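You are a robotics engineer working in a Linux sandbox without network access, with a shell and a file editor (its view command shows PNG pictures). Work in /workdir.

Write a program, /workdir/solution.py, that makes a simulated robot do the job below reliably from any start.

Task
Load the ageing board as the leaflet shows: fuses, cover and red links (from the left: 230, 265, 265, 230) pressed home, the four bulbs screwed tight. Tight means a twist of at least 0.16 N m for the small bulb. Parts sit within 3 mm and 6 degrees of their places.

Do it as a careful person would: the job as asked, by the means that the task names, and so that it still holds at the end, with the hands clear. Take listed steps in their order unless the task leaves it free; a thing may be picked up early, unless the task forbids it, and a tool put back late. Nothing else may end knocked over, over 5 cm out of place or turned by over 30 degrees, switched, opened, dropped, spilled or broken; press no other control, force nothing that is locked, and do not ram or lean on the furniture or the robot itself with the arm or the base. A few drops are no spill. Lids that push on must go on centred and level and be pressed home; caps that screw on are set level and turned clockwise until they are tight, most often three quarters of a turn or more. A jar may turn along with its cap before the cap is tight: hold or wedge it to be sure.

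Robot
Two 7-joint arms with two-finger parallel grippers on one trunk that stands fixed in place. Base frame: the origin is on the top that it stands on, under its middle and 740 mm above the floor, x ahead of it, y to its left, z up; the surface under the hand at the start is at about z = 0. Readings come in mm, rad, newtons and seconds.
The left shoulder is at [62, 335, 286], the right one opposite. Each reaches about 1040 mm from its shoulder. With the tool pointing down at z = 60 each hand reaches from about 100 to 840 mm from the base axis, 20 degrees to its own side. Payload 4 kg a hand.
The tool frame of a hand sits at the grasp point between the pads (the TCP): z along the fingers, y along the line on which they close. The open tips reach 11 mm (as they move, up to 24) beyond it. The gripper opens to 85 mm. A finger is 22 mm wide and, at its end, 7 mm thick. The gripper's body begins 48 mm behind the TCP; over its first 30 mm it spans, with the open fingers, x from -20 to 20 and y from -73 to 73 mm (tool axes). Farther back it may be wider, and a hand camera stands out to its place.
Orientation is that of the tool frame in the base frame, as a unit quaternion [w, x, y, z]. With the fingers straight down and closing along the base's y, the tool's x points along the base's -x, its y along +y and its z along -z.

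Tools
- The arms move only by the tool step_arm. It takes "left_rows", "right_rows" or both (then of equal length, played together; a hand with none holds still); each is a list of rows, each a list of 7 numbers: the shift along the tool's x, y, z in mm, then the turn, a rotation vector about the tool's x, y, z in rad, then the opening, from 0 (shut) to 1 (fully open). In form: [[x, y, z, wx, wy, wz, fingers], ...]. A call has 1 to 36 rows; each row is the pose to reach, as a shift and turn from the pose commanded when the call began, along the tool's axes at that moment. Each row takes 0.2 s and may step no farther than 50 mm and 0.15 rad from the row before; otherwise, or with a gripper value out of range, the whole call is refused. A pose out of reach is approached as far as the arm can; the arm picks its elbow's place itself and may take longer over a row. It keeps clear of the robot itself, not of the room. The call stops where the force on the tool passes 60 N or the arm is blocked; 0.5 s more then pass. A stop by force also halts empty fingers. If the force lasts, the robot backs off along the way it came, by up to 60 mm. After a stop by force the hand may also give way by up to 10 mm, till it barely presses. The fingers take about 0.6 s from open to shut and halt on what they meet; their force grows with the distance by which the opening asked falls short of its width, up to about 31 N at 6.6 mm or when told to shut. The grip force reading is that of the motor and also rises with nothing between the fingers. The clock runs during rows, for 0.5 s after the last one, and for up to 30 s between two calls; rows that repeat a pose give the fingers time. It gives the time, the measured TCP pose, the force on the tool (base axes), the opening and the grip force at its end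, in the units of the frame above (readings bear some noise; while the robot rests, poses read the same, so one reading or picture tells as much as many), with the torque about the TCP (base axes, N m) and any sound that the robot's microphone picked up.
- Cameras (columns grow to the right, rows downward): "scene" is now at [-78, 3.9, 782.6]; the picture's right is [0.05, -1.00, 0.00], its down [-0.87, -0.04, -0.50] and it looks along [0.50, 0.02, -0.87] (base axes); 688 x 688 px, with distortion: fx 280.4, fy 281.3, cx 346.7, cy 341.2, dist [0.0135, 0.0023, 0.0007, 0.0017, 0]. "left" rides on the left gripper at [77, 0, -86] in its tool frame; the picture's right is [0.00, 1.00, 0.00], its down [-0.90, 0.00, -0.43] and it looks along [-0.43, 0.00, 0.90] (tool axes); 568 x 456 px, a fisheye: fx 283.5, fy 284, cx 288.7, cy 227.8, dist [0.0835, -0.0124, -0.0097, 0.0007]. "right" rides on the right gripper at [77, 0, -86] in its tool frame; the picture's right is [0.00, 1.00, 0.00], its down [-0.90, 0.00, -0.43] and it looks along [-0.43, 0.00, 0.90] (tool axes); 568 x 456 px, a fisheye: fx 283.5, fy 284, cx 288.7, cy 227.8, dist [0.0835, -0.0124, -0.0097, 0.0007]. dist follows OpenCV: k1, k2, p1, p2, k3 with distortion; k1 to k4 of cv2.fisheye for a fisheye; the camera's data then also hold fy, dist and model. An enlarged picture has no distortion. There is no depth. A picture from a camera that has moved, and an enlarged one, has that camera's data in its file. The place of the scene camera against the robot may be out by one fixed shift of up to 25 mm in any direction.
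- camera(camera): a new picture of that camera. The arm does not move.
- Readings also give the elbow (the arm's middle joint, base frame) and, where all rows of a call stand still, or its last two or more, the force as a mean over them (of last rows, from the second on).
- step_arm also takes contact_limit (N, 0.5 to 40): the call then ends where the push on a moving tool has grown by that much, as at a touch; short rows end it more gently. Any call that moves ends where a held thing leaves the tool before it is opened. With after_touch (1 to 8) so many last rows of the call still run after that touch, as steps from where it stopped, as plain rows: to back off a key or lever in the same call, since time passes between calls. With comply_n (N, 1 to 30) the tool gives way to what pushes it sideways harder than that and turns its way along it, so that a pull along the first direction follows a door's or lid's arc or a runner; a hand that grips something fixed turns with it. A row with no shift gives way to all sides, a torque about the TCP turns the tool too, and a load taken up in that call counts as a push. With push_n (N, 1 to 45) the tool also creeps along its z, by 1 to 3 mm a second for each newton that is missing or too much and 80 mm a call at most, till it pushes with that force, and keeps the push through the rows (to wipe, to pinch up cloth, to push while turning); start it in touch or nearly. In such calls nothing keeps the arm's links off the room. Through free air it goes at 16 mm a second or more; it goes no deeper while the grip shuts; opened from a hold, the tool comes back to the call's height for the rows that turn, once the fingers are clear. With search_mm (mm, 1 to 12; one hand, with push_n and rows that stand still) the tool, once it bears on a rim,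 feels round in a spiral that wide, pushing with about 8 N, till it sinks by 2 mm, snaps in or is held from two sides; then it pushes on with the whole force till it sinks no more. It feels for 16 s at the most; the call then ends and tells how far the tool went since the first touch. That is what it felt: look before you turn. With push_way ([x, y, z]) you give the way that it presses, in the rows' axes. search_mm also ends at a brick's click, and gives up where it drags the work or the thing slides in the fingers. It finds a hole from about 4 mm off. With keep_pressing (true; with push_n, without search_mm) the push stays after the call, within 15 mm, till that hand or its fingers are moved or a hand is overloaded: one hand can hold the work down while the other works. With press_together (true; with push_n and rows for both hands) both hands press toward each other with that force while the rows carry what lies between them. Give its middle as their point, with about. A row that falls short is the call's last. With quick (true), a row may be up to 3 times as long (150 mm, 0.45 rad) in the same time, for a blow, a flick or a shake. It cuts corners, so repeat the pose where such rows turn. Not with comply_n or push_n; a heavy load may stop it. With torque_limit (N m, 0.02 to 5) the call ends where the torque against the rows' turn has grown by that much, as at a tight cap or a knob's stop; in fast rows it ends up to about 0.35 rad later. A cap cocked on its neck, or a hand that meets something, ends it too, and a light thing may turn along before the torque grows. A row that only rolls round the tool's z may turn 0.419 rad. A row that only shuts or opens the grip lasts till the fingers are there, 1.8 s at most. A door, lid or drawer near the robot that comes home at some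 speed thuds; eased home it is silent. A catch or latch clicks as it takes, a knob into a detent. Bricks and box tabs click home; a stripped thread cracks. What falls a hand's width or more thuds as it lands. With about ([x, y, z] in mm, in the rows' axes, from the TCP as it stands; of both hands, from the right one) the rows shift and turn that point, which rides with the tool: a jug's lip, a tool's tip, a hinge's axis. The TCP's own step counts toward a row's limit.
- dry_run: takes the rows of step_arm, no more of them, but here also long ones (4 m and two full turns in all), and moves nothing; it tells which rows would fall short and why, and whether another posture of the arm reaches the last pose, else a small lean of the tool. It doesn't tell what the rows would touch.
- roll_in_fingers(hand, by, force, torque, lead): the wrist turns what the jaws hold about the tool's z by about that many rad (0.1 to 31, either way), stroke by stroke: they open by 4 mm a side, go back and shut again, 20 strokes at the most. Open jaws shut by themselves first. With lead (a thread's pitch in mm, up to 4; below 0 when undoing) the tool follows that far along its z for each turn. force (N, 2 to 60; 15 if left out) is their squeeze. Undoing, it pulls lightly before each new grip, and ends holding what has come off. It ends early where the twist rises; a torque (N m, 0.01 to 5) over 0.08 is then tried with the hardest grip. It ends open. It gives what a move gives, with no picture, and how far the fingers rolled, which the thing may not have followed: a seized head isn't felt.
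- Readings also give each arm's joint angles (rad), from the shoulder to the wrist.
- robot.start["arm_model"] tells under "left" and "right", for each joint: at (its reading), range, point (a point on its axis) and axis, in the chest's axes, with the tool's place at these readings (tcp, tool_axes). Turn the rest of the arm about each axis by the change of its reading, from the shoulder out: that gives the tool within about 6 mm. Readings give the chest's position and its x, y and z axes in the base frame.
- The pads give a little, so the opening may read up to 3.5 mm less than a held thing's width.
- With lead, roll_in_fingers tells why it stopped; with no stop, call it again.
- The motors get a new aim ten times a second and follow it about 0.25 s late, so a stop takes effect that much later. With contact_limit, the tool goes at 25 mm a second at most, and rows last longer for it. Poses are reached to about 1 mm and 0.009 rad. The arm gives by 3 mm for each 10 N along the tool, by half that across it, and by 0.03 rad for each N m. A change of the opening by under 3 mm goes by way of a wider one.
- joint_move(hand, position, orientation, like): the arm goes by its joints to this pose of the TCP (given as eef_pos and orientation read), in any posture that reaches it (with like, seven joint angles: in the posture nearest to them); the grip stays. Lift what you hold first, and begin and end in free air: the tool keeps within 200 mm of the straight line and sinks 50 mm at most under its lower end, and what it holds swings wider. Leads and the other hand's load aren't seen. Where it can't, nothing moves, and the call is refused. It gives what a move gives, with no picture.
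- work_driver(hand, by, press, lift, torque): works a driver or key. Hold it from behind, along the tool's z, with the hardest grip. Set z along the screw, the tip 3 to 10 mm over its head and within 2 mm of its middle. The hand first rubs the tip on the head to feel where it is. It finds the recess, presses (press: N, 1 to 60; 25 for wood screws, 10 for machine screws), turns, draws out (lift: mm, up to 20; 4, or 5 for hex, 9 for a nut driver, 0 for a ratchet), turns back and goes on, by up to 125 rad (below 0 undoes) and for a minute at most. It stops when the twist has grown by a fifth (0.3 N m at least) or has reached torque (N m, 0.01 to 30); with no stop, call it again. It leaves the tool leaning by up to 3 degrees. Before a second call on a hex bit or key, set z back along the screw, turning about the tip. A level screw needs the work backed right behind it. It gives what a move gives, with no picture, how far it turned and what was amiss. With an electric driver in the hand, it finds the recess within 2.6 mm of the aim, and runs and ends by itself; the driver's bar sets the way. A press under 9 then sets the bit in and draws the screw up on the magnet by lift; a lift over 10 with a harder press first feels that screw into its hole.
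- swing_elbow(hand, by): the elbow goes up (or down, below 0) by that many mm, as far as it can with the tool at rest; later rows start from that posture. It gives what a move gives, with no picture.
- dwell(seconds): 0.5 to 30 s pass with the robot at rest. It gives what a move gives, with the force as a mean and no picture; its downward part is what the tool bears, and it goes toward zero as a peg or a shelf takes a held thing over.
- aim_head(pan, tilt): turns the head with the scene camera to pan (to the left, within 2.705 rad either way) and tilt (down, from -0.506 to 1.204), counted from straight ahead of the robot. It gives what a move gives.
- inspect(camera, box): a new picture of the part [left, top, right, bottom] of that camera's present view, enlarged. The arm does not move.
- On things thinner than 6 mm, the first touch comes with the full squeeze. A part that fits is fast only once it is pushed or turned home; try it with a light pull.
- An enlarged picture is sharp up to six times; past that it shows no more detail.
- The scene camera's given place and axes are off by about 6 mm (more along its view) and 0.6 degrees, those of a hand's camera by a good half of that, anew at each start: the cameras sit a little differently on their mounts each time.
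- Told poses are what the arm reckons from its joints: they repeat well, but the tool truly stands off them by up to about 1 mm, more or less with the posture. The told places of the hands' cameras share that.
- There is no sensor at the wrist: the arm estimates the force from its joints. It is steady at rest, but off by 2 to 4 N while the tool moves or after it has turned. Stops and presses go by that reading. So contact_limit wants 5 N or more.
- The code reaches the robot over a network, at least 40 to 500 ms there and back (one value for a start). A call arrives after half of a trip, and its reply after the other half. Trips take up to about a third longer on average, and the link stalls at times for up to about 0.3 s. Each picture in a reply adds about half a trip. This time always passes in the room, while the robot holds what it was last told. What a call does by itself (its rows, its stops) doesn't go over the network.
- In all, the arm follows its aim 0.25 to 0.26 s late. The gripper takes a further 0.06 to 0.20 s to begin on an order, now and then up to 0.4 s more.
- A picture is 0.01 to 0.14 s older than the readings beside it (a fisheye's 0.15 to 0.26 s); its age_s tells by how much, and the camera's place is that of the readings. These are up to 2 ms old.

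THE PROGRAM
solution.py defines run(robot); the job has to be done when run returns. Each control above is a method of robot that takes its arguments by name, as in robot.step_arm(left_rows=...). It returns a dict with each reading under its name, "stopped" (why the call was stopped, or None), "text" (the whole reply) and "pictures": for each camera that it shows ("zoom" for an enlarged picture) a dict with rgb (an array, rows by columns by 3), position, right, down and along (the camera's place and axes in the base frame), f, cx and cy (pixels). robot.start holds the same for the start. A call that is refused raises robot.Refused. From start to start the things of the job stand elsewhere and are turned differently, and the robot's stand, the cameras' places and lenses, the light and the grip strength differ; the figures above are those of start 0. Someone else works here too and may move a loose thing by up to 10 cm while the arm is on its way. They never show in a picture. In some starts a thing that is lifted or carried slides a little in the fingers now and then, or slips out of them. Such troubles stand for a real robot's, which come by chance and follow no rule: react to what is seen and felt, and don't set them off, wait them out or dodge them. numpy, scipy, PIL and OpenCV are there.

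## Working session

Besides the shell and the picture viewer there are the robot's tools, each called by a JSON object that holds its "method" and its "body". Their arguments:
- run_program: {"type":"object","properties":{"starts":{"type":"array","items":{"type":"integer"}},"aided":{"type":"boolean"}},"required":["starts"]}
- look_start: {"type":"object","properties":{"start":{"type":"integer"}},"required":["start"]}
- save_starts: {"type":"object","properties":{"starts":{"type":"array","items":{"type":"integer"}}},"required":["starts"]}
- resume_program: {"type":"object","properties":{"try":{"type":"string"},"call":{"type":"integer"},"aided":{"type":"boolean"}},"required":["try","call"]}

Start 0 reads:
time_s: 0.0
left_eef_pos: [365.6, 89.0, 357.3]
left_orientation: [0.0, -0.001, 1.0, 0.0]
left_contact_force: [0.0, 0.0, 0.0]
left_torque: [0.0, 0.0, 0.0]
left_finger_gap: 85.1
left_grip_force: 0.0
left_joint angles: [0.445, 0.197, -0.276, 1.484, 0.054, 1.468, 2.419]
left_elbow: [135.1, 300.1, 698.9]
right_eef_pos: [459.2, -290.8, 335.1]
right_orientation: [0.0, 0.0, 1.0, 0.001]
right_contact_force: [0.0, 0.0, 0.0]
right_torque: [0.0, 0.0, 0.0]
right_finger_gap: 85.1
right_grip_force: 0.0
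right_joint angles: [-0.752, 0.569, -1.433, 1.492, 0.562, 1.562, 2.48]
right_elbow: [214.0, -488.8, 644.0]
chest position: [-0.2, -0.1, 285.8]
chest axes: [[1.0, 0.0004, 0.0], [-0.0004, 1.0, 0.0], [0.0, 0.0, 1.0]]
head pan, tilt: [0.047, 1.047]
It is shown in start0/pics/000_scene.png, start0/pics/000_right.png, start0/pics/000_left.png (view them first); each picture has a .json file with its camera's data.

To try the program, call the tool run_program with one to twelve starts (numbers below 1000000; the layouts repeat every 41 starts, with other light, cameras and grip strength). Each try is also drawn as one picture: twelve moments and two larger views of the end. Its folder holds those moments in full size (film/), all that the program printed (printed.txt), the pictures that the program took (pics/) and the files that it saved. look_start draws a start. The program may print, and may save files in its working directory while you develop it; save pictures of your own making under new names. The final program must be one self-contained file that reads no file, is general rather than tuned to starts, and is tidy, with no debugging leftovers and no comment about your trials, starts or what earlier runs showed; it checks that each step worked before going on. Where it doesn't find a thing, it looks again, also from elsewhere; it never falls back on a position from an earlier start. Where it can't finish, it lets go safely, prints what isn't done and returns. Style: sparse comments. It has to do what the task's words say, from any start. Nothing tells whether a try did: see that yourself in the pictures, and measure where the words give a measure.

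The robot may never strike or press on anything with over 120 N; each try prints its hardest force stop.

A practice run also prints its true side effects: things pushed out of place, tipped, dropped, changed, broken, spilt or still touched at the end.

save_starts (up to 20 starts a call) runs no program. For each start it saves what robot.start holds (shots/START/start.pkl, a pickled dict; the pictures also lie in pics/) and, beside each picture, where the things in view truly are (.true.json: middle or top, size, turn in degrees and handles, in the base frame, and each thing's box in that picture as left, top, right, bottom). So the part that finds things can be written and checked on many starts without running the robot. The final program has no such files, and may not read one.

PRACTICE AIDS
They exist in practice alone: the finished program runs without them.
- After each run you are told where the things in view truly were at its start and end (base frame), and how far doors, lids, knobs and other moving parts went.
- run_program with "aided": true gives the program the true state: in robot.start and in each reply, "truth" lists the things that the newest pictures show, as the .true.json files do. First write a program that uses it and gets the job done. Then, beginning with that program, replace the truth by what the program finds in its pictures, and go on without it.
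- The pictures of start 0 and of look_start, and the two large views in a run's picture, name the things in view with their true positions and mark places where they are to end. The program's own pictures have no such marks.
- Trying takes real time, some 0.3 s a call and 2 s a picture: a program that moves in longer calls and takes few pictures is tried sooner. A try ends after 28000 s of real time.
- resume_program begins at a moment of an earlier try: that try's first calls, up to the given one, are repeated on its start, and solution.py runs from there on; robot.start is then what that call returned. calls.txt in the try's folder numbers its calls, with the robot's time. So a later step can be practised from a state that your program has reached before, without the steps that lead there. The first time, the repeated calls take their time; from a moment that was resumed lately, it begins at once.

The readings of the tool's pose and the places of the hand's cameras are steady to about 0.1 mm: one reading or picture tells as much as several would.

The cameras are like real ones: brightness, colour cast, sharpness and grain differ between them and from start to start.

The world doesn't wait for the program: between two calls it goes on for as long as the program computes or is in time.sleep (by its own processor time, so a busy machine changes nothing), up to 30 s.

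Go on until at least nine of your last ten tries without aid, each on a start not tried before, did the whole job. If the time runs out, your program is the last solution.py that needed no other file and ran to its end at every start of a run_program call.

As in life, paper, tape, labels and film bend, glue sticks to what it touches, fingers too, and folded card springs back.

```bash
cd /workdir && ls -laR . | head -50 && cat start0/pics/*.json && nproc && free -g && python3 -c "import cv2, scipy, numpy; print(cv2.__version__, scipy.__version__, numpy.__version__)"
```

```text
.:
total 16
drwxr-xr-x  4 agent agent 4096 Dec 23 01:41 .
drwxr-xr-x 22 root  root  4096 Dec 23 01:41 ..
drwxr-xr-x  2 agent agent 4096 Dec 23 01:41 pics
drwxr-xr-x  3 agent agent 4096 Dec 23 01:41 start0

./pics:
total 8
drwxr-xr-x 2 agent agent 4096 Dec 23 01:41 .
drwxr-xr-x 4 agent agent 4096 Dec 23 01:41 ..

./start0:
total 12
drwxr-xr-x 3 agent agent 4096 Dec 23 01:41 .
drwxr-xr-x 4 agent agent 4096 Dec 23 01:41 ..
drwxr-xr-x 2 agent agent 4096 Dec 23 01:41 pics

./start0/pics:
total 1516
drwxr-xr-x 2 agent agent   4096 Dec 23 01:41 .
drwxr-xr-x 3 agent agent   4096 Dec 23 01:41 ..
-rw-r--r-- 1 agent agent    269 Jan  1  1970 000_left.json
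-rw-r--r-- 1 agent agent 389310 Jan  1  1970 000_left.png
-rw-r--r-- 1 agent agent    270 Jan  1  1970 000_right.json
-rw-r--r-- 1 agent agent 422810 Jan  1  1970 000_right.png
-rw-r--r-- 1 agent agent    268 Jan  1  1970 000_scene.json
-rw-r--r-- 1 agent agent 712688 Jan  1  1970 000_scene.png
{"position": [289.5, 89.3, 444.5], "right": [-0.0002, 1.0, 0.0013], "down": [0.9032, -0.0003, 0.4292], "along": [0.4292, 0.0012, -0.9032], "f": 283.5, "cx": 288.7, "cy": 227.8, "fy": 284.0, "dist": [0.0835, -0.0124, -0.0097, 0.0007], "model": "fisheye", "age_s": 0.231}{"position": [381.0, -291.3, 420.7], "right": [0.0004, 1.0, 0.0021], "down": [0.9025, -0.0013, 0.4305], "along": [0.4305, 0.0018, -0.9025], "f": 283.5, "cx": 288.7, "cy": 227.8, "fy": 284.0, "dist": [0.0835, -0.0124, -0.0097, 0.0007], "model": "fisheye", "age_s": 0.248}{"position": [-78.0, 3.9, 782.6], "right": [0.048, -0.9988, 0.0], "down": [-0.8652, -0.0416, -0.4998], "along": [0.4992, 0.024, -0.8662], "f": 280.4, "cx": 346.7, "cy": 341.2, "fy": 281.3, "dist": [0.0135, 0.0023, 0.0007, 0.0017, 0], "model": "radial", "age_s": 0.037}2
               total        used        free      shared  buff/cache   available
Mem:               3           0           3           0           0           3
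Swap:              0           0           0
4.12.0 1.16.1 2.3.5
```

View /workdir/start0/pics/000_scene.png

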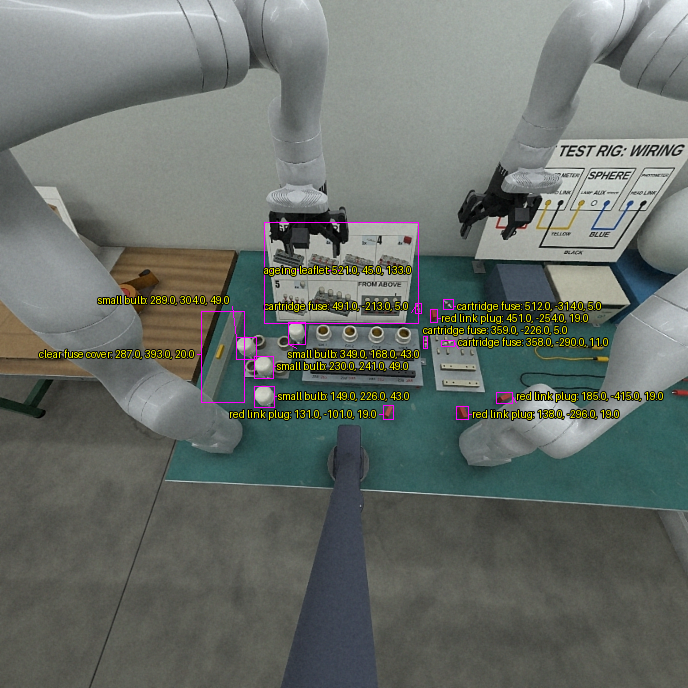

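View /workdir/start0/pics/000_right.png

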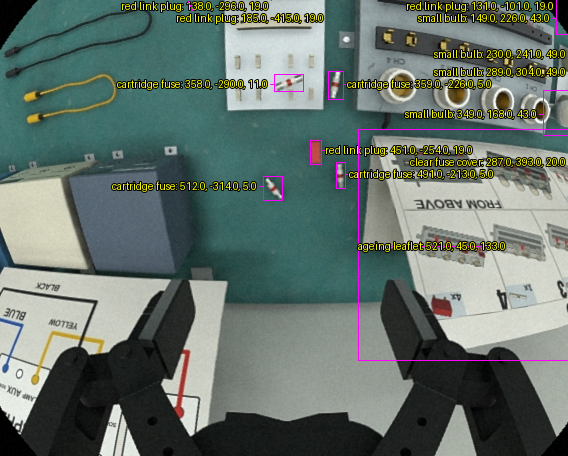

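View /workdir/start0/pics/000_left.png

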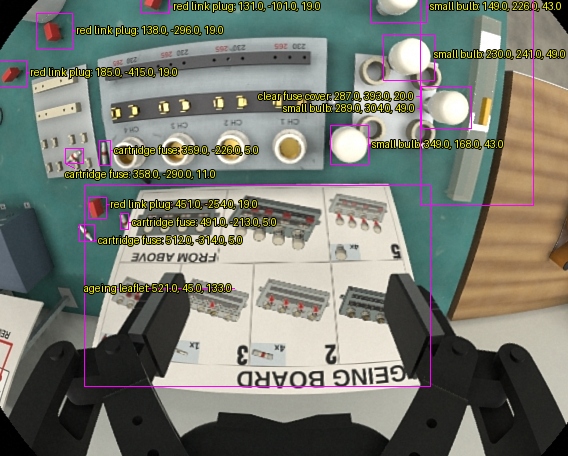

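{"method": "save_starts", "body": {"starts": [0,1,2,3,4,5,6,7,8,9,10,11,12,13,14,15,16,17,18,19]}}

```text
shots/0: start.pkl, pics/000_scene.true.json, pics/000_right.true.json, pics/000_left.true.json
shots/1: start.pkl, pics/000_scene.true.json, pics/000_right.true.json, pics/000_left.true.json
shots/2: start.pkl, pics/000_scene.true.json, pics/000_right.true.json, pics/000_left.true.json
shots/3: start.pkl, pics/000_scene.true.json, pics/000_right.true.json, pics/000_left.true.json
shots/4: start.pkl, pics/000_scene.true.json, pics/000_right.true.json, pics/000_left.true.json
shots/5: start.pkl, pics/000_scene.true.json, pics/000_right.true.json, pics/000_left.true.json
shots/6: start.pkl, pics/000_scene.true.json, pics/000_right.true.json, pics/000_left.true.json
shots/7: start.pkl, pics/000_scene.true.json, pics/000_right.true.json, pics/000_left.true.json
shots/8: start.pkl, pics/000_scene.true.json, pics/000_right.true.json, pics/000_left.true.json
shots/9: start.pkl, pics/000_scene.true.json, pics/000_right.true.json, pics/000_left.true.json
shots/10: start.pkl, pics/000_scene.true.json, pics/000_right.true.json, pics/000_left.true.json
shots/11: start.pkl, pics/000_scene.true.json, pics/000_right.true.json, pics/000_left.true.json
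shots/12: start.pkl, pics/000_scene.true.json, pics/000_right.true.json, pics/000_left.true.json
shots/13: start.pkl, pics/000_scene.true.json, pics/000_right.true.json, pics/000_left.true.json
shots/14: start.pkl, pics/000_scene.true.json, pics/000_right.true.json, pics/000_left.true.json
shots/15: start.pkl, pics/000_scene.true.json, pics/000_right.true.json, pics/000_left.true.json
shots/16: start.pkl, pics/000_scene.true.json, pics/000_right.true.json, pics/000_left.true.json
shots/17: start.pkl, pics/000_scene.true.json, pics/000_right.true.json, pics/000_left.true.json
shots/18: start.pkl, pics/000_scene.true.json, pics/000_right.true.json, pics/000_left.true.json
shots/19: start.pkl, pics/000_scene.true.json, pics/000_right.true.json, pics/000_left.true.json
```

```bash
cd /workdir && ls -R shots/0 && cat shots/0/pics/000_scene.true.json && python3 -c "
import pickle
d=pickle.load(open('shots/0/start.pkl','rb'))
for k,v in d.items():
    if k=='pictures':
        for c,p in v.items(): print(c,{a:(b if a!='rgb' else b.shape) for a,b in p.items()})
    else: print(k,v)
"
```

```text
shots/0:
pics
start.pkl

shots/0/pics:
000_left.json
000_left.png
000_left.true.json
000_right.json
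000_right.png
000_right.true.json
000_scene.json
000_scene.png
000_scene.true.json
{"time_s": 0.0, "things": [{"name": "cartridge fuse", "centre": [359.0, -226.0, 5.0], "size": [38.0, 10.0, 10.0], "yaw": -9.0, "tilt": 101, "foot_top_z": [-1.0, 11.0], "box": [423, 336, 427, 348]}, {"name": "cartridge fuse", "centre": [358.0, -290.0, 11.0], "size": [38.0, 10.0, 10.0], "yaw": -68.0, "tilt": 11, "foot_top_z": [5.0, 17.0], "box": [441, 340, 454, 346]}, {"name": "cartridge fuse", "centre": [491.0, -213.0, 5.0], "size": [38.0, 10.0, 10.0], "yaw": 10.0, "tilt": 0, "foot_top_z": [0.0, 10.0], "box": [415, 303, 421, 313]}, {"name": "cartridge fuse", "centre": [512.0, -314.0, 5.0], "size": [38.0, 10.0, 10.0], "yaw": -145.0, "tilt": 0, "foot_top_z": [0.0, 10.0], "box": [443, 299, 453, 309]}, {"name": "red link plug", "centre": [131.0, -101.0, 19.0], "size": [30.0, 13.0, 38.0], "yaw": -26.0, "tilt": 0, "foot_top_z": [0.0, 38.0], "box": [383, 405, 393, 419]}, {"name": "red link plug", "centre": [451.0, -254.0, 19.0], "size": [30.0, 13.0, 38.0], "yaw": -176.0, "tilt": 0, "foot_top_z": [0.0, 38.0], "box": [430, 309, 437, 322]}, {"name": "red link plug", "centre": [138.0, -296.0, 19.0], "size": [30.0, 13.0, 38.0], "yaw": -164.0, "tilt": 0, "foot_top_z": [0.0, 38.0], "box": [456, 406, 468, 419]}, {"name": "red link plug", "centre": [185.0, -415.0, 19.0], "size": [30.0, 13.0, 38.0], "yaw": -65.0, "tilt": 0, "foot_top_z": [0.0, 38.0], "box": [496, 392, 512, 403]}, {"name": "small bulb", "centre": [149.0, 226.0, 43.0], "size": [45.0, 45.0, 85.0], "yaw": -128.0, "tilt": 0, "foot_top_z": [0.0, 85.0], "box": [254, 386, 274, 407]}, {"name": "small bulb", "centre": [230.0, 241.0, 49.0], "size": [45.0, 45.0, 85.0], "yaw": -4.0, "tilt": 0, "foot_top_z": [6.0, 91.0], "box": [254, 356, 273, 378]}, {"name":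 "small bulb", "centre": [289.0, 304.0, 49.0], "size": [45.0, 45.0, 85.0], "yaw": 93.0, "tilt": 0, "foot_top_z": [6.0, 91.0], "box": [236, 337, 256, 359]}, {"name": "small bulb", "centre": [349.0, 168.0, 43.0], "size": [45.0, 45.0, 85.0], "yaw": 24.0, "tilt": 0, "foot_top_z": [0.0, 85.0], "box": [288, 322, 305, 344]}, {"name": "clear fuse cover", "centre": [287.0, 393.0, 20.0], "size": [306.0, 38.0, 40.0], "yaw": -3.0, "tilt": 0, "foot_top_z": [0.0, 40.0], "box": [201, 311, 244, 402]}, {"name": "ageing leaflet", "centre": [521.0, 45.0, 133.0], "size": [420.0, 193.0, 265.0], "yaw": -89.0, "tilt": 0, "foot_top_z": [0.0, 265.0], "box": [264, 222, 418, 323]}]}stopped None
text time_s: 0.0
left_eef_pos: [365.6, 89.0, 357.3]
left_orientation: [0.0, -0.001, 1.0, 0.0]
left_contact_force: [0.0, 0.0, 0.0]
left_torque: [0.0, 0.0, 0.0]
left_finger_gap: 85.1
left_grip_force: 0.0
left_joint angles: [0.445, 0.197, -0.276, 1.484, 0.054, 1.468, 2.419]
left_elbow: [135.1, 300.1, 698.9]
right_eef_pos: [459.2, -290.8, 335.1]
right_orientation: [0.0, 0.0, 1.0, 0.001]
right_contact_force: [0.0, 0.0, 0.0]
right_torque: [0.0, 0.0, 0.0]
right_finger_gap: 85.1
right_grip_force: 0.0
right_joint angles: [-0.752, 0.569, -1.433, 1.492, 0.562, 1.562, 2.48]
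right_elbow: [214.0, -488.8, 644.0]
chest position: [-0.2, -0.1, 285.8]
chest axes: [[1.0, 0.0004, 0.0], [-0.0004, 1.0, 0.0], [0.0, 0.0, 1.0]]
head pan, tilt: [0.047, 1.047]
time_s 0.0
left_eef_pos [365.6, 89.0, 357.3]
left_orientation [0.0, -0.001, 1.0, 0.0]
left_contact_force [0.0, 0.0, 0.0]
left_torque [0.0, 0.0, 0.0]
left_finger_gap 85.1
left_grip_force 0.0
left_joint angles [0.445, 0.197, -0.276, 1.484, 0.054, 1.468, 2.419]
left_elbow [135.1, 300.1, 698.9]
right_eef_pos [459.2, -290.8, 335.1]
right_orientation [0.0, 0.0, 1.0, 0.001]
right_contact_force [0.0, 0.0, 0.0]
right_torque [0.0, 0.0, 0.0]
right_finger_gap 85.1
right_grip_force 0.0
right_joint angles [-0.752, 0.569, -1.433, 1.492, 0.562, 1.562, 2.48]
right_elbow [214.0, -488.8, 644.0]
chest position [-0.2, -0.1, 285.8]
chest axes [[1.0, 0.0004, 0.0], [-0.0004, 1.0, 0.0], [0.0, 0.0, 1.0]]
head pan, tilt [0.047, 1.047]
scene {'position': array([-78. ,   3.9, 782.6]), 'right': array([ 0.048 , -0.9988,  0.    ]), 'down': array([-0.8652, -0.0416, -0.4998]), 'along': array([ 0.4992,  0.024 , -0.8662]), 'f': 280.4, 'cx': 346.7, 'cy': 341.2, 'fy': 281.3, 'dist': array([0.0135, 0.0023, 0.0007, 0.0017, 0.    ]), 'model': 'radial', 'age_s': 0.037, 'rgb': (688, 688, 3)}
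right {'position': array([ 381. , -291.3,  420.7]), 'right': array([4.0e-04, 1.0e+00, 2.1e-03]), 'down': array([ 0.9025, -0.0013,  0.4305]), 'along': array([ 0.4305,  0.0018, -0.9025]), 'f': 283.5, 'cx': 288.7, 'cy': 227.8, 'fy': 284.0, 'dist': array([ 0.0835, -0.0124, -0.0097,  0.0007]), 'model': 'fisheye', 'age_s': 0.248, 'rgb': (456, 568, 3)}
left {'position': array([289.5,  89.3, 444.5]), 'right': array([-2.0e-04,  1.0e+00,  1.3e-03]), 'down': array([ 9.032e-01, -3.000e-04,  4.292e-01]), 'along': array([ 0.4292,  0.0012, -0.9032]), 'f': 283.5, 'cx': 288.7, 'cy': 227.8, 'fy': 284.0, 'dist': array([ 0.0835, -0.0124, -0.0097,  0.0007]), 'model': 'fisheye', 'age_s': 0.231, 'rgb': (456, 568, 3)}
arm_model {'left': {'at': [0.44419, 0.19705, -0.27663, 1.48423, 0.05376, 1.46817, 2.41955], 'range': [[-3.05433, 3.05433], [-2.19911, 2.19911], [-3.05433, 3.05433], [0.03491, 2.53073], [-3.05433, 3.05433], [-2.04204, 2.04204], [-3.05433, 3.05433]], 'point': [[60.0, 330.0, -128.3], [62.3, 334.9, 0.0], [102.2, 322.9, 206.3], [135.2, 300.4, 413.0], [286.8, 158.7, 391.9], [365.8, 89.0, 381.0], [365.6, 88.9, 213.5]], 'axis': [[0.0, 0.0, -1.0], [0.4298, 0.9029, 0.0], [0.1767, -0.0841, 0.9807], [0.6552, 0.7535, -0.0535], [0.747, -0.6568, -0.1029], [0.6603, 0.751, -0.0001], [-0.0003, 0.0002, -1.0]], 'slides': [False, False, False, False, False, False, False], 'tcp': [365.5, 88.9, 71.5], 'tool_axes': [[-1.0, -0.0009, 0.0003], [-0.0009, 1.0, 0.0002], [-0.0003, 0.0002, -1.0]]}, 'right': {'at': [-0.75224, 0.56863, -1.43344, 1.49261, 0.56217, 1.56155, 2.48081], 'range': [[-3.05433, 3.05433], [-2.19911, 2.19911], [-3.05433, 3.05433], [0.03491, 2.53073], [-3.05433, 3.05433], [-2.04204, 2.04204], [-3.05433, 3.05433]], 'point': [[60.0, -330.0, -128.3], [56.3, -333.9, 0.0], [134.7, -416.0, 177.3],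 [214.1, -489.1, 358.0], [375.4, -356.9, 359.8], [458.9, -291.7, 358.9], [458.9, -291.4, 191.5]], 'axis': [[0.0, 0.0, 1.0], [0.6832, 0.7302, 0.0], [-0.3932, 0.3679, -0.8426], [-0.5159, 0.6703, 0.5334], [-0.7894, -0.6138, 0.0078], [-0.6138, 0.7895, 0.0006], [-0.0008, -0.0013, 1.0]], 'slides': [False, False, False, False, False, False, False], 'tcp': [459.0, -291.2, 49.4], 'tool_axes': [[-1.0, -0.0001, -0.0008], [-0.0001, 1.0, 0.0013], [0.0008, 0.0013, -1.0]]}}
```

```bash
cd /workdir && mkdir -p v && python3 -c "
import cv2, numpy as np
for g in range(0,20,6):
    ims=[]
    for s in range(g,min(20,g+6)):
        im=cv2.imread(f'shots/{s}/pics/000_scene.png')[200:500,120:600]
        im=cv2.resize(im,None,fx=2,fy=2,interpolation=cv2.INTER_CUBIC)
        cv2.putText(im,str(s),(10,30),0,1,(0,255,255),2)
        ims.append(im)
    while len(ims)<6: ims.append(ims[0]*0)
    cv2.imwrite(f'v/m{g}.png',np.vstack([np.hstack(ims[i:i+2]) for i in (0,2,4)]))
"
```

```text
(no output)
```

View /workdir/v/m0.png

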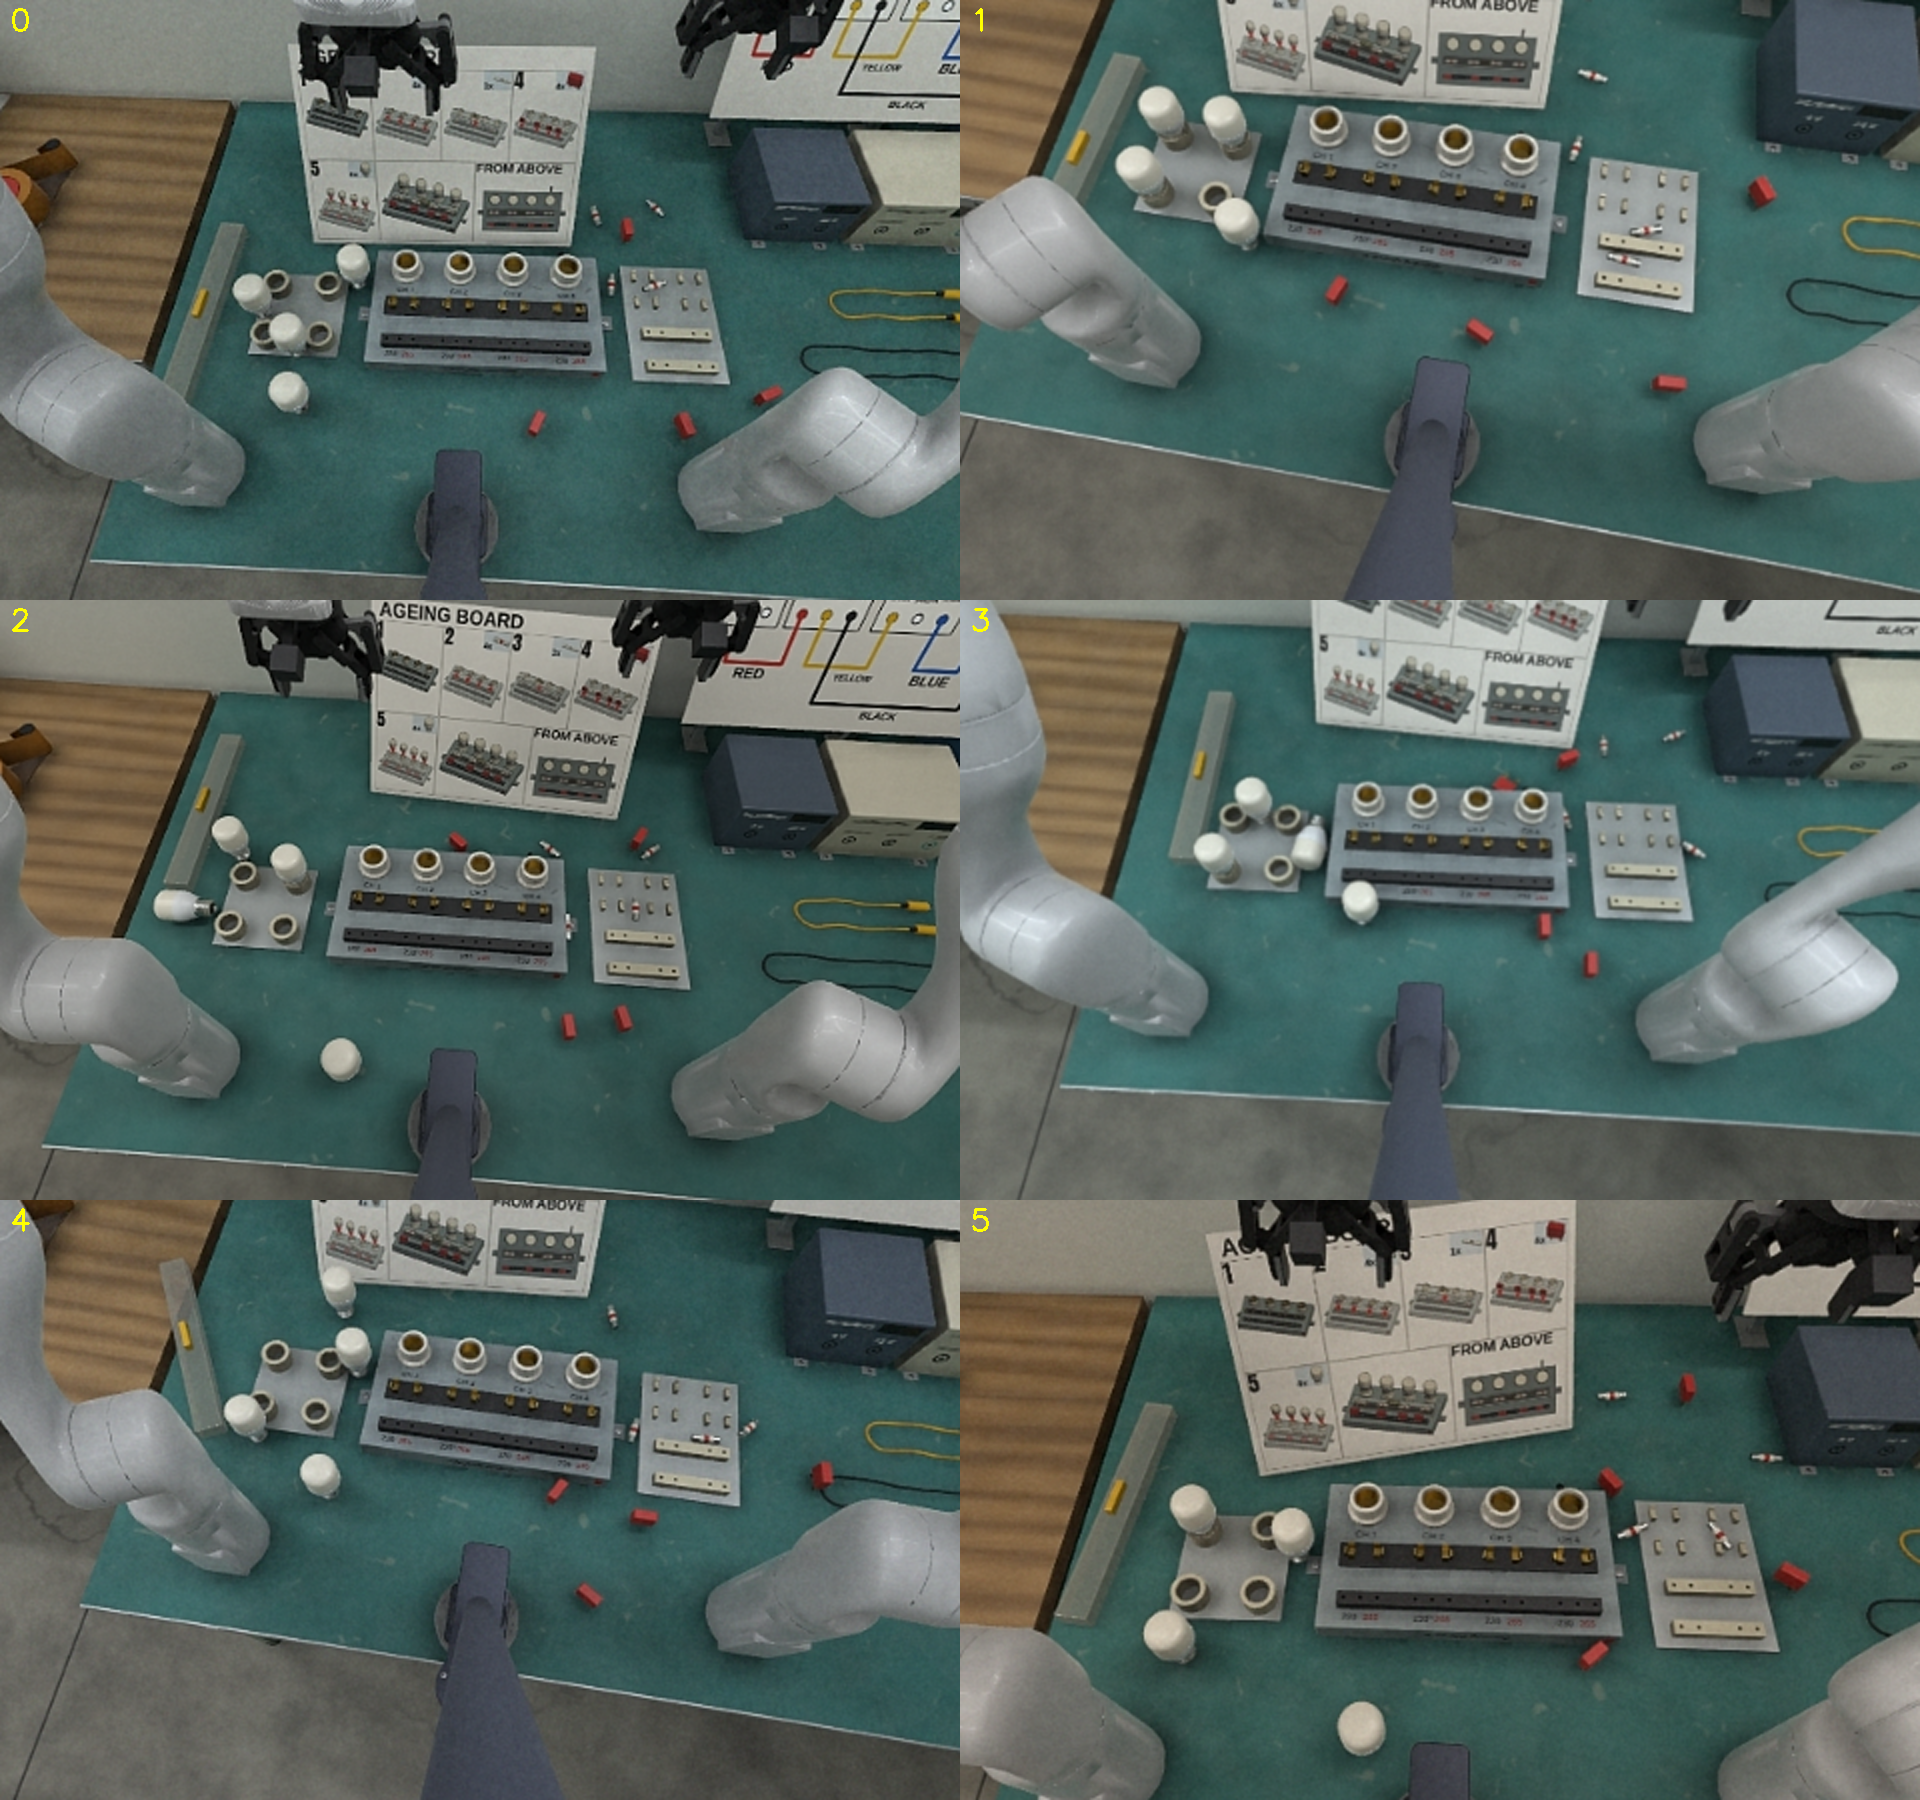

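View /workdir/v/m6.png

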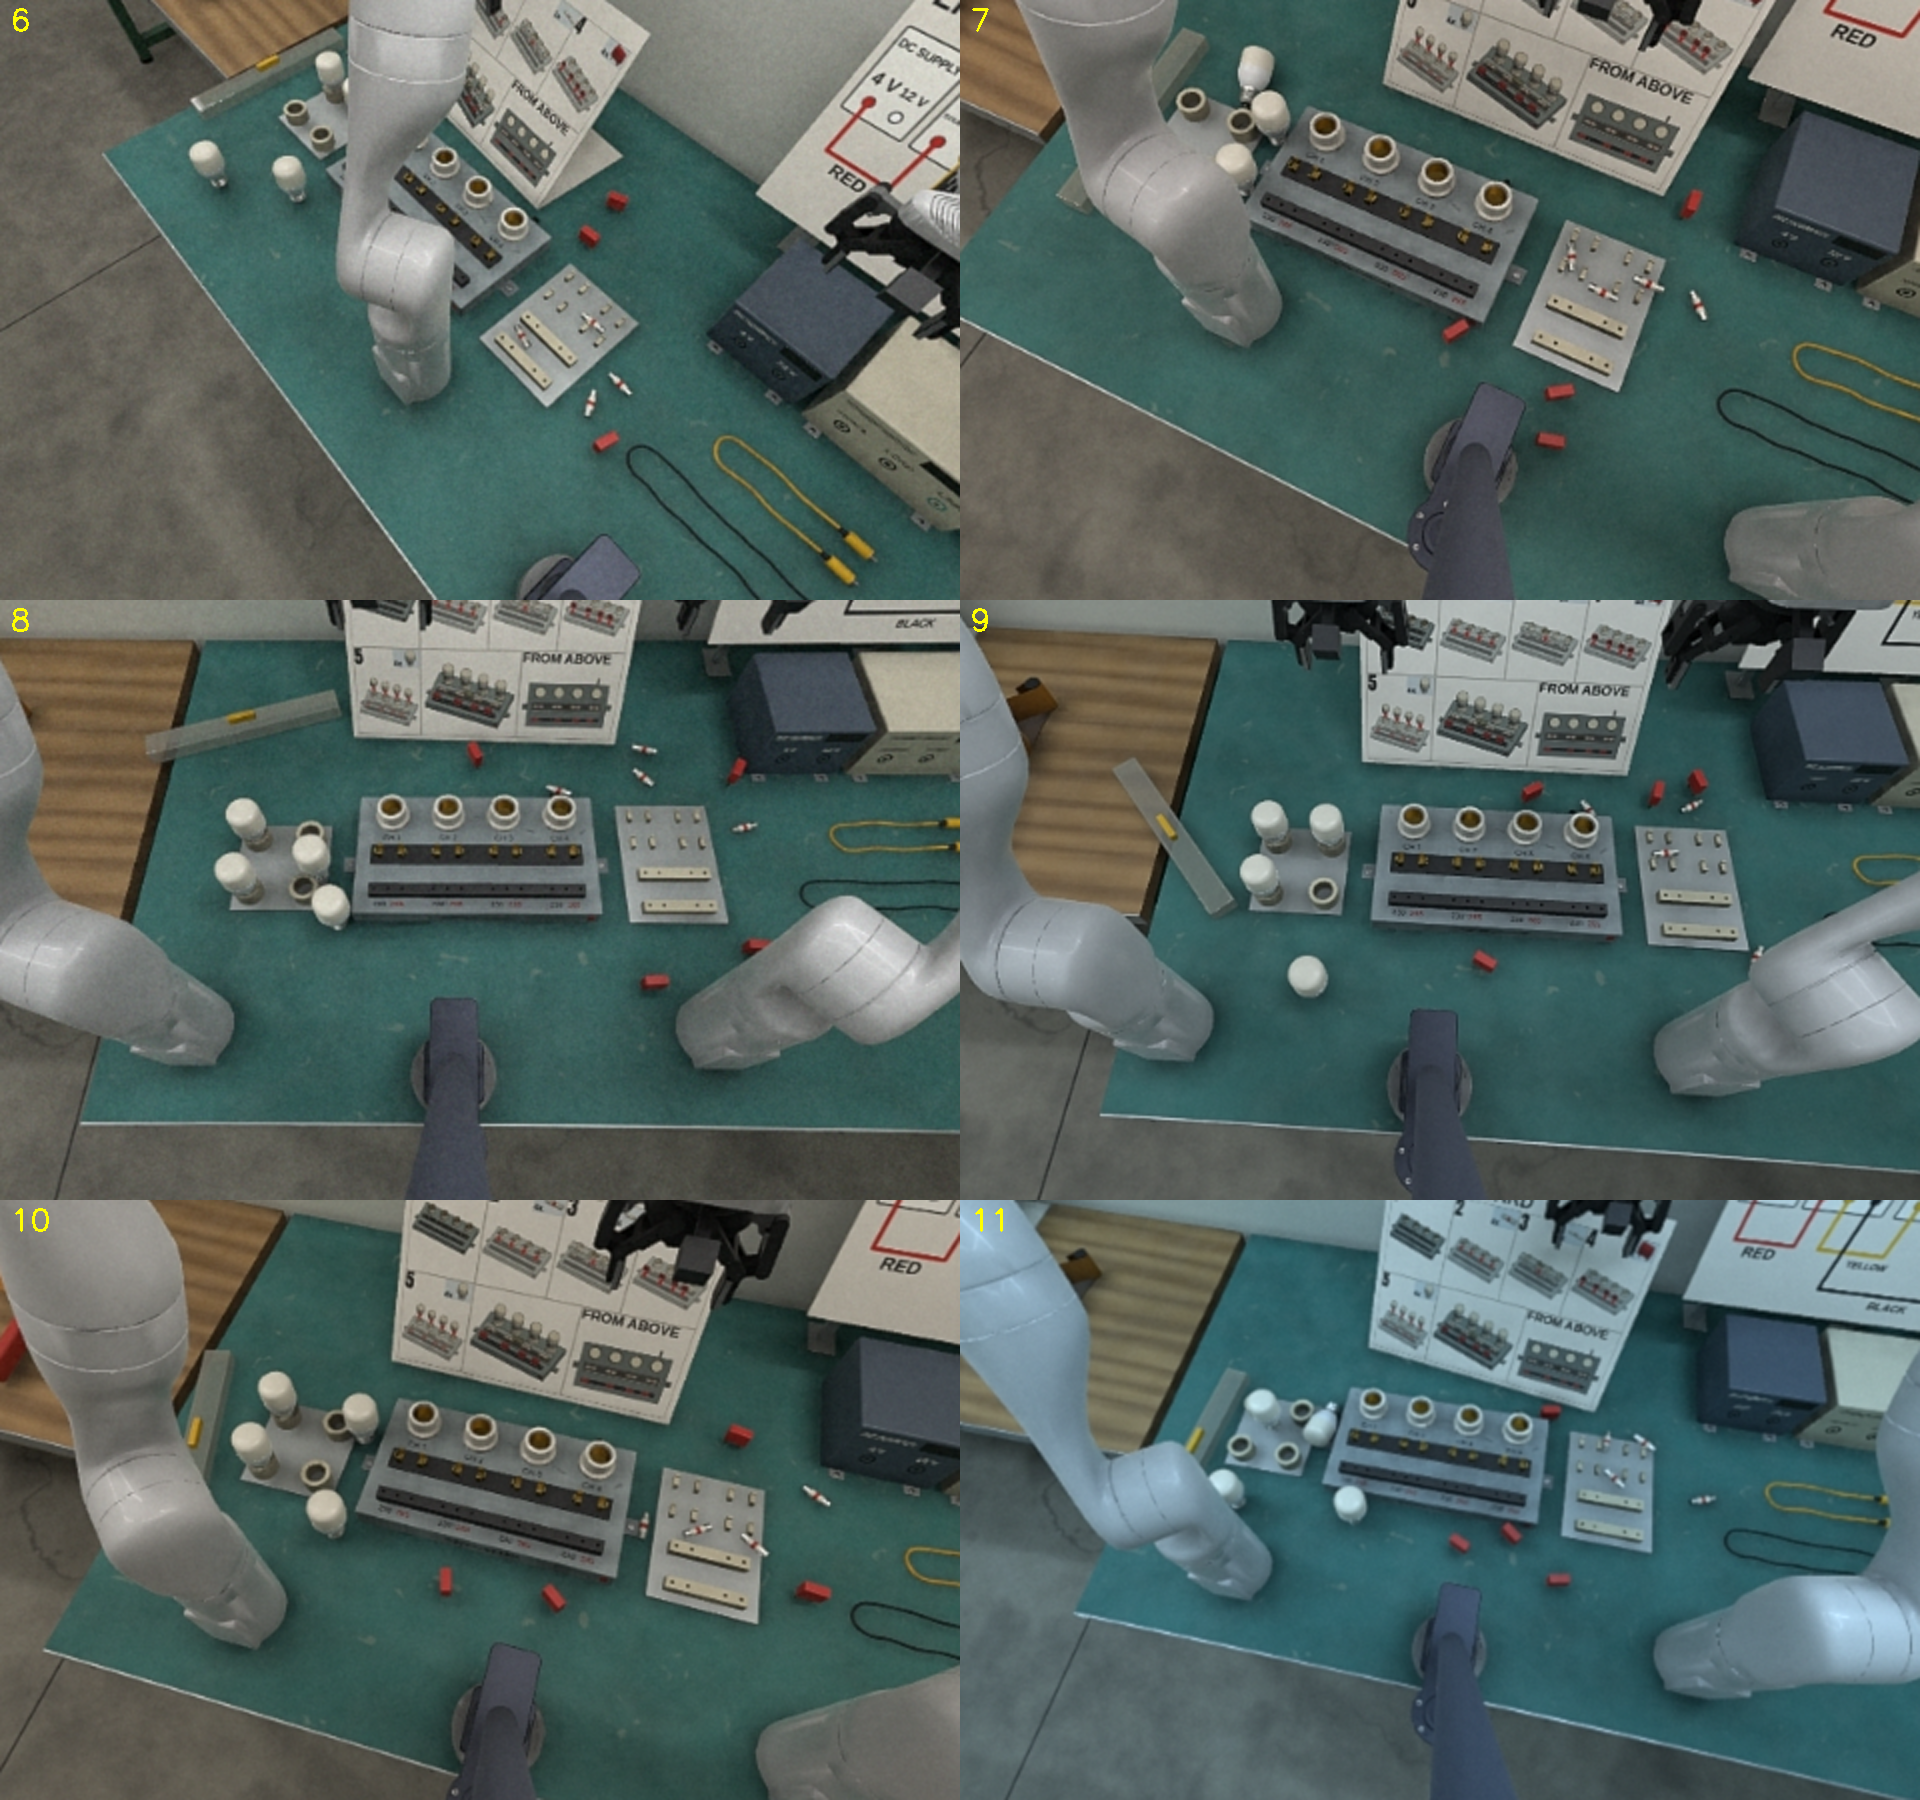

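{"method": "save_starts", "body": {"starts": [20,21,22,23,24,25,26,27,28,29,30,31,32,33,34,35,36,37,38,39]}}

```text
shots/20: start.pkl, pics/000_scene.true.json, pics/000_right.true.json, pics/000_left.true.json
shots/21: start.pkl, pics/000_scene.true.json, pics/000_right.true.json, pics/000_left.true.json
shots/22: start.pkl, pics/000_scene.true.json, pics/000_right.true.json, pics/000_left.true.json
shots/23: start.pkl, pics/000_scene.true.json, pics/000_right.true.json, pics/000_left.true.json
shots/24: start.pkl, pics/000_scene.true.json, pics/000_right.true.json, pics/000_left.true.json
shots/25: start.pkl, pics/000_scene.true.json, pics/000_right.true.json, pics/000_left.true.json
shots/26: start.pkl, pics/000_scene.true.json, pics/000_right.true.json, pics/000_left.true.json
shots/27: start.pkl, pics/000_scene.true.json, pics/000_right.true.json, pics/000_left.true.json
shots/28: start.pkl, pics/000_scene.true.json, pics/000_right.true.json, pics/000_left.true.json
shots/29: start.pkl, pics/000_scene.true.json, pics/000_right.true.json, pics/000_left.true.json
shots/30: start.pkl, pics/000_scene.true.json, pics/000_right.true.json, pics/000_left.true.json
shots/31: start.pkl, pics/000_scene.true.json, pics/000_right.true.json, pics/000_left.true.json
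shots/32: start.pkl, pics/000_scene.true.json, pics/000_right.true.json, pics/000_left.true.json
shots/33: start.pkl, pics/000_scene.true.json, pics/000_right.true.json, pics/000_left.true.json
shots/34: start.pkl, pics/000_scene.true.json, pics/000_right.true.json, pics/000_left.true.json
shots/35: start.pkl, pics/000_scene.true.json, pics/000_right.true.json, pics/000_left.true.json
shots/36: start.pkl, pics/000_scene.true.json, pics/000_right.true.json, pics/000_left.true.json
shots/37: start.pkl, pics/000_scene.true.json, pics/000_right.true.json, pics/000_left.true.json
shots/38: start.pkl, pics/000_scene.true.json, pics/000_right.true.json, pics/000_left.true.json
shots/39: start.pkl, pics/000_scene.true.json, pics/000_right.true.json, pics/000_left.true.json
```

{"method": "save_starts", "body": {"starts": [40,41,47,88,43]}}

```text
shots/40: start.pkl, pics/000_scene.true.json, pics/000_right.true.json, pics/000_left.true.json
shots/41: start.pkl, pics/000_scene.true.json, pics/000_right.true.json, pics/000_left.true.json
shots/47: start.pkl, pics/000_scene.true.json, pics/000_right.true.json, pics/000_left.true.json
shots/88: start.pkl, pics/000_scene.true.json, pics/000_right.true.json, pics/000_left.true.json
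shots/43: start.pkl, pics/000_scene.true.json, pics/000_right.true.json, pics/000_left.true.json
```

```bash
cd /workdir && cat > truth.py <<'E'
import json, pickle, numpy as np
def truth(s):
    out=[]
    for c in ('scene','left','right'):
        for t in json.load(open(f'/workdir/shots/{s}/pics/000_{c}.true.json'))['things']:
            if not any(o['name']==t['name'] and o['centre']==t['centre'] for o in out): out.append(t)
    return out
def start(s): return pickle.load(open(f'/workdir/shots/{s}/start.pkl','rb'))
E
python3 -c "
from truth import *
ab={'cartridge fuse':'F','red link plug':'L','small bulb':'B','clear fuse cover':'C','ageing leaflet':'Lf'}
for s in list(range(41))+[41,47,88,43]:
    T=truth(s); d=start(s)
    print(s,'pan',d['head pan, tilt'],[int(v) for v in d['left_eef_pos']],[int(v) for v in d['right_eef_pos']], d['chest position'])
    for n in sorted(set(t['name'] for t in T)):
        print('  ',ab.get(n,n),' '.join('(%d,%d,%d y%d t%d)'%(*t['centre'],t['yaw'],t['tilt']) for t in T if t['name']==n),end='')
    print()
"
```

```text
0 pan [0.047, 1.047] [365, 89, 357] [459, -290, 335] [-0.2, -0.1, 285.8]
   Lf (521,45,133 y-89 t0)   F (359,-226,5 y-9 t101) (358,-290,11 y-68 t11) (491,-213,5 y10 t0) (512,-314,5 y-145 t0)   C (287,393,20 y-3 t0)   L (131,-101,19 y-26 t0) (451,-254,19 y-176 t0) (138,-296,19 y-164 t0) (185,-415,19 y-65 t0)   B (149,226,43 y-128 t0) (230,241,49 y-4 t0) (289,304,49 y93 t0) (349,168,43 y24 t0)
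1 pan [0.175, 1.201] [442, 316, 293] [375, -27, 305] [0.1, -0.1, 285.8]
   Lf (532,143,133 y-84 t0)   F (402,-122,5 y169 t0) (299,-215,11 y-72 t0) (520,-134,5 y79 t0) (256,-192,11 y-97 t0)   C (282,496,20 y176 t0)   L (110,-247,19 y-86 t0) (367,-347,19 y29 t0) (133,-33,19 y62 t0) (153,137,19 y160 t0)   B (248,390,49 y-90 t0) (205,262,43 y-148 t0) (332,390,49 y10 t0) (332,310,49 y60 t0)
2 pan [0.073, 1.059] [423, 178, 315] [495, -223, 309] [0.0, -0.1, 285.8]
   Lf (605,-41,133 y-94 t0)   F (288,-156,10 y5 t43) (325,-259,11 y-6 t0) (427,-132,5 y-128 t128) (433,-293,5 y131 t175)   C (461,439,20 y-1 t0)   L (149,-222,19 y15 t0) (444,-271,19 y-30 t0) (414,17,19 y47 t0) (133,-149,19 y-173 t0)   B (272,410,23 y180 t90) (62,138,43 y-2 t0) (378,361,43 y-21 t0) (332,260,49 y60 t0)
3 pan [0.04, 1.154] [454, 65, 368] [393, -239, 364] [0.1, 0.2, 285.9]
   Lf (607,-24,133 y-94 t0)   F (362,-209,5 y-168 t79) (318,-392,8 y-121 t10) (501,-278,5 y-2 t0) (526,-393,5 y115 t0)   C (413,354,20 y0 t0)   L (457,-213,19 y117 t0) (129,-223,19 y-3 t0) (420,-120,7 y55 t90) (179,-164,19 y0 t0)   B (248,290,49 y-90 t0) (190,85,43 y-22 t0) (339,251,49 y-96 t0) (298,169,23 y96 t87)
4 pan [0.157, 1.201] [471, 270, 306] [433, -152, 354] [0.1, -0.0, 285.8]
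   Lf (598,114,133 y-86 t0)   F (297,-183,5 y-13 t124) (324,-340,8 y137 t10) (486,-143,5 y16 t0) (297,-280,11 y93 t0)   C (336,473,20 y28 t0)   L (51,-133,19 y-124 t0) (181,-82,19 y-30 t0) (163,-196,19 y88 t0) (258,-426,19 y2 t0)   B (211,339,43 y-109 t0) (143,221,43 y-176 t0) (433,263,43 y-154 t0) (335,220,43 y164 t0)
5 pan [0.038, 1.023] [445, 111, 322] [373, -268, 361] [-0.1, -0.1, 285.9]
   Lf (556,52,133 y-78 t0)   F (349,-233,9 y-70 t24) (465,-420,5 y-93 t0) (562,-232,5 y96 t0) (345,-338,11 y-152 t11)   C (364,402,20 y174 t0)   L (186,-166,19 y-50 t0) (408,-209,19 y34 t0) (562,-329,19 y180 t0) (288,-401,19 y-124 t0)   B (182,287,43 y48 t0) (94,77,43 y35 t0) (332,290,49 y10 t0) (308,172,43 y-34 t0)
6 pan [0.855, 1.052] [415, 627, 263] [375, 9, 288] [-0.0, -0.1, 285.7]
   Lf (493,615,133 y-95 t0)   F (201,267,11 y73 t0) (204,137,5 y27 t0) (293,216,11 y-87 t0) (255,130,5 y-92 t0)   C (221,965,20 y-1 t0)   L (114,493,19 y49 t0) (172,89,19 y-14 t0) (389,316,19 y93 t0) (473,333,19 y-68 t0)   B (18,805,43 y64 t0) (100,693,43 y-9 t0) (282,840,49 y10 t0) (282,760,49 y60 t0)Traceback (most recent call last):
  File "<string>", line 8, in <module>
    print('  ',ab.get(n,n),' '.join('(%d,%d,%d y%d t%d)'%(*t['centre'],t['yaw'],t['tilt']) for t in T if t['name']==n),end='')
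                           ~~~~~~~~^^^^^^^^^^^^^^^^^^^^^^^^^^^^^^^^^^^^^^^^^^^^^^^^^^^^^^^^^^^^^^^^^^^^^^^^^^^^^^^^^^^
  File "<string>", line 8, in <genexpr>
    print('  ',ab.get(n,n),' '.join('(%d,%d,%d y%d t%d)'%(*t['centre'],t['yaw'],t['tilt']) for t in T if t['name']==n),end='')
                                                                       ~^^^^^^^
KeyError: 'yaw'
```

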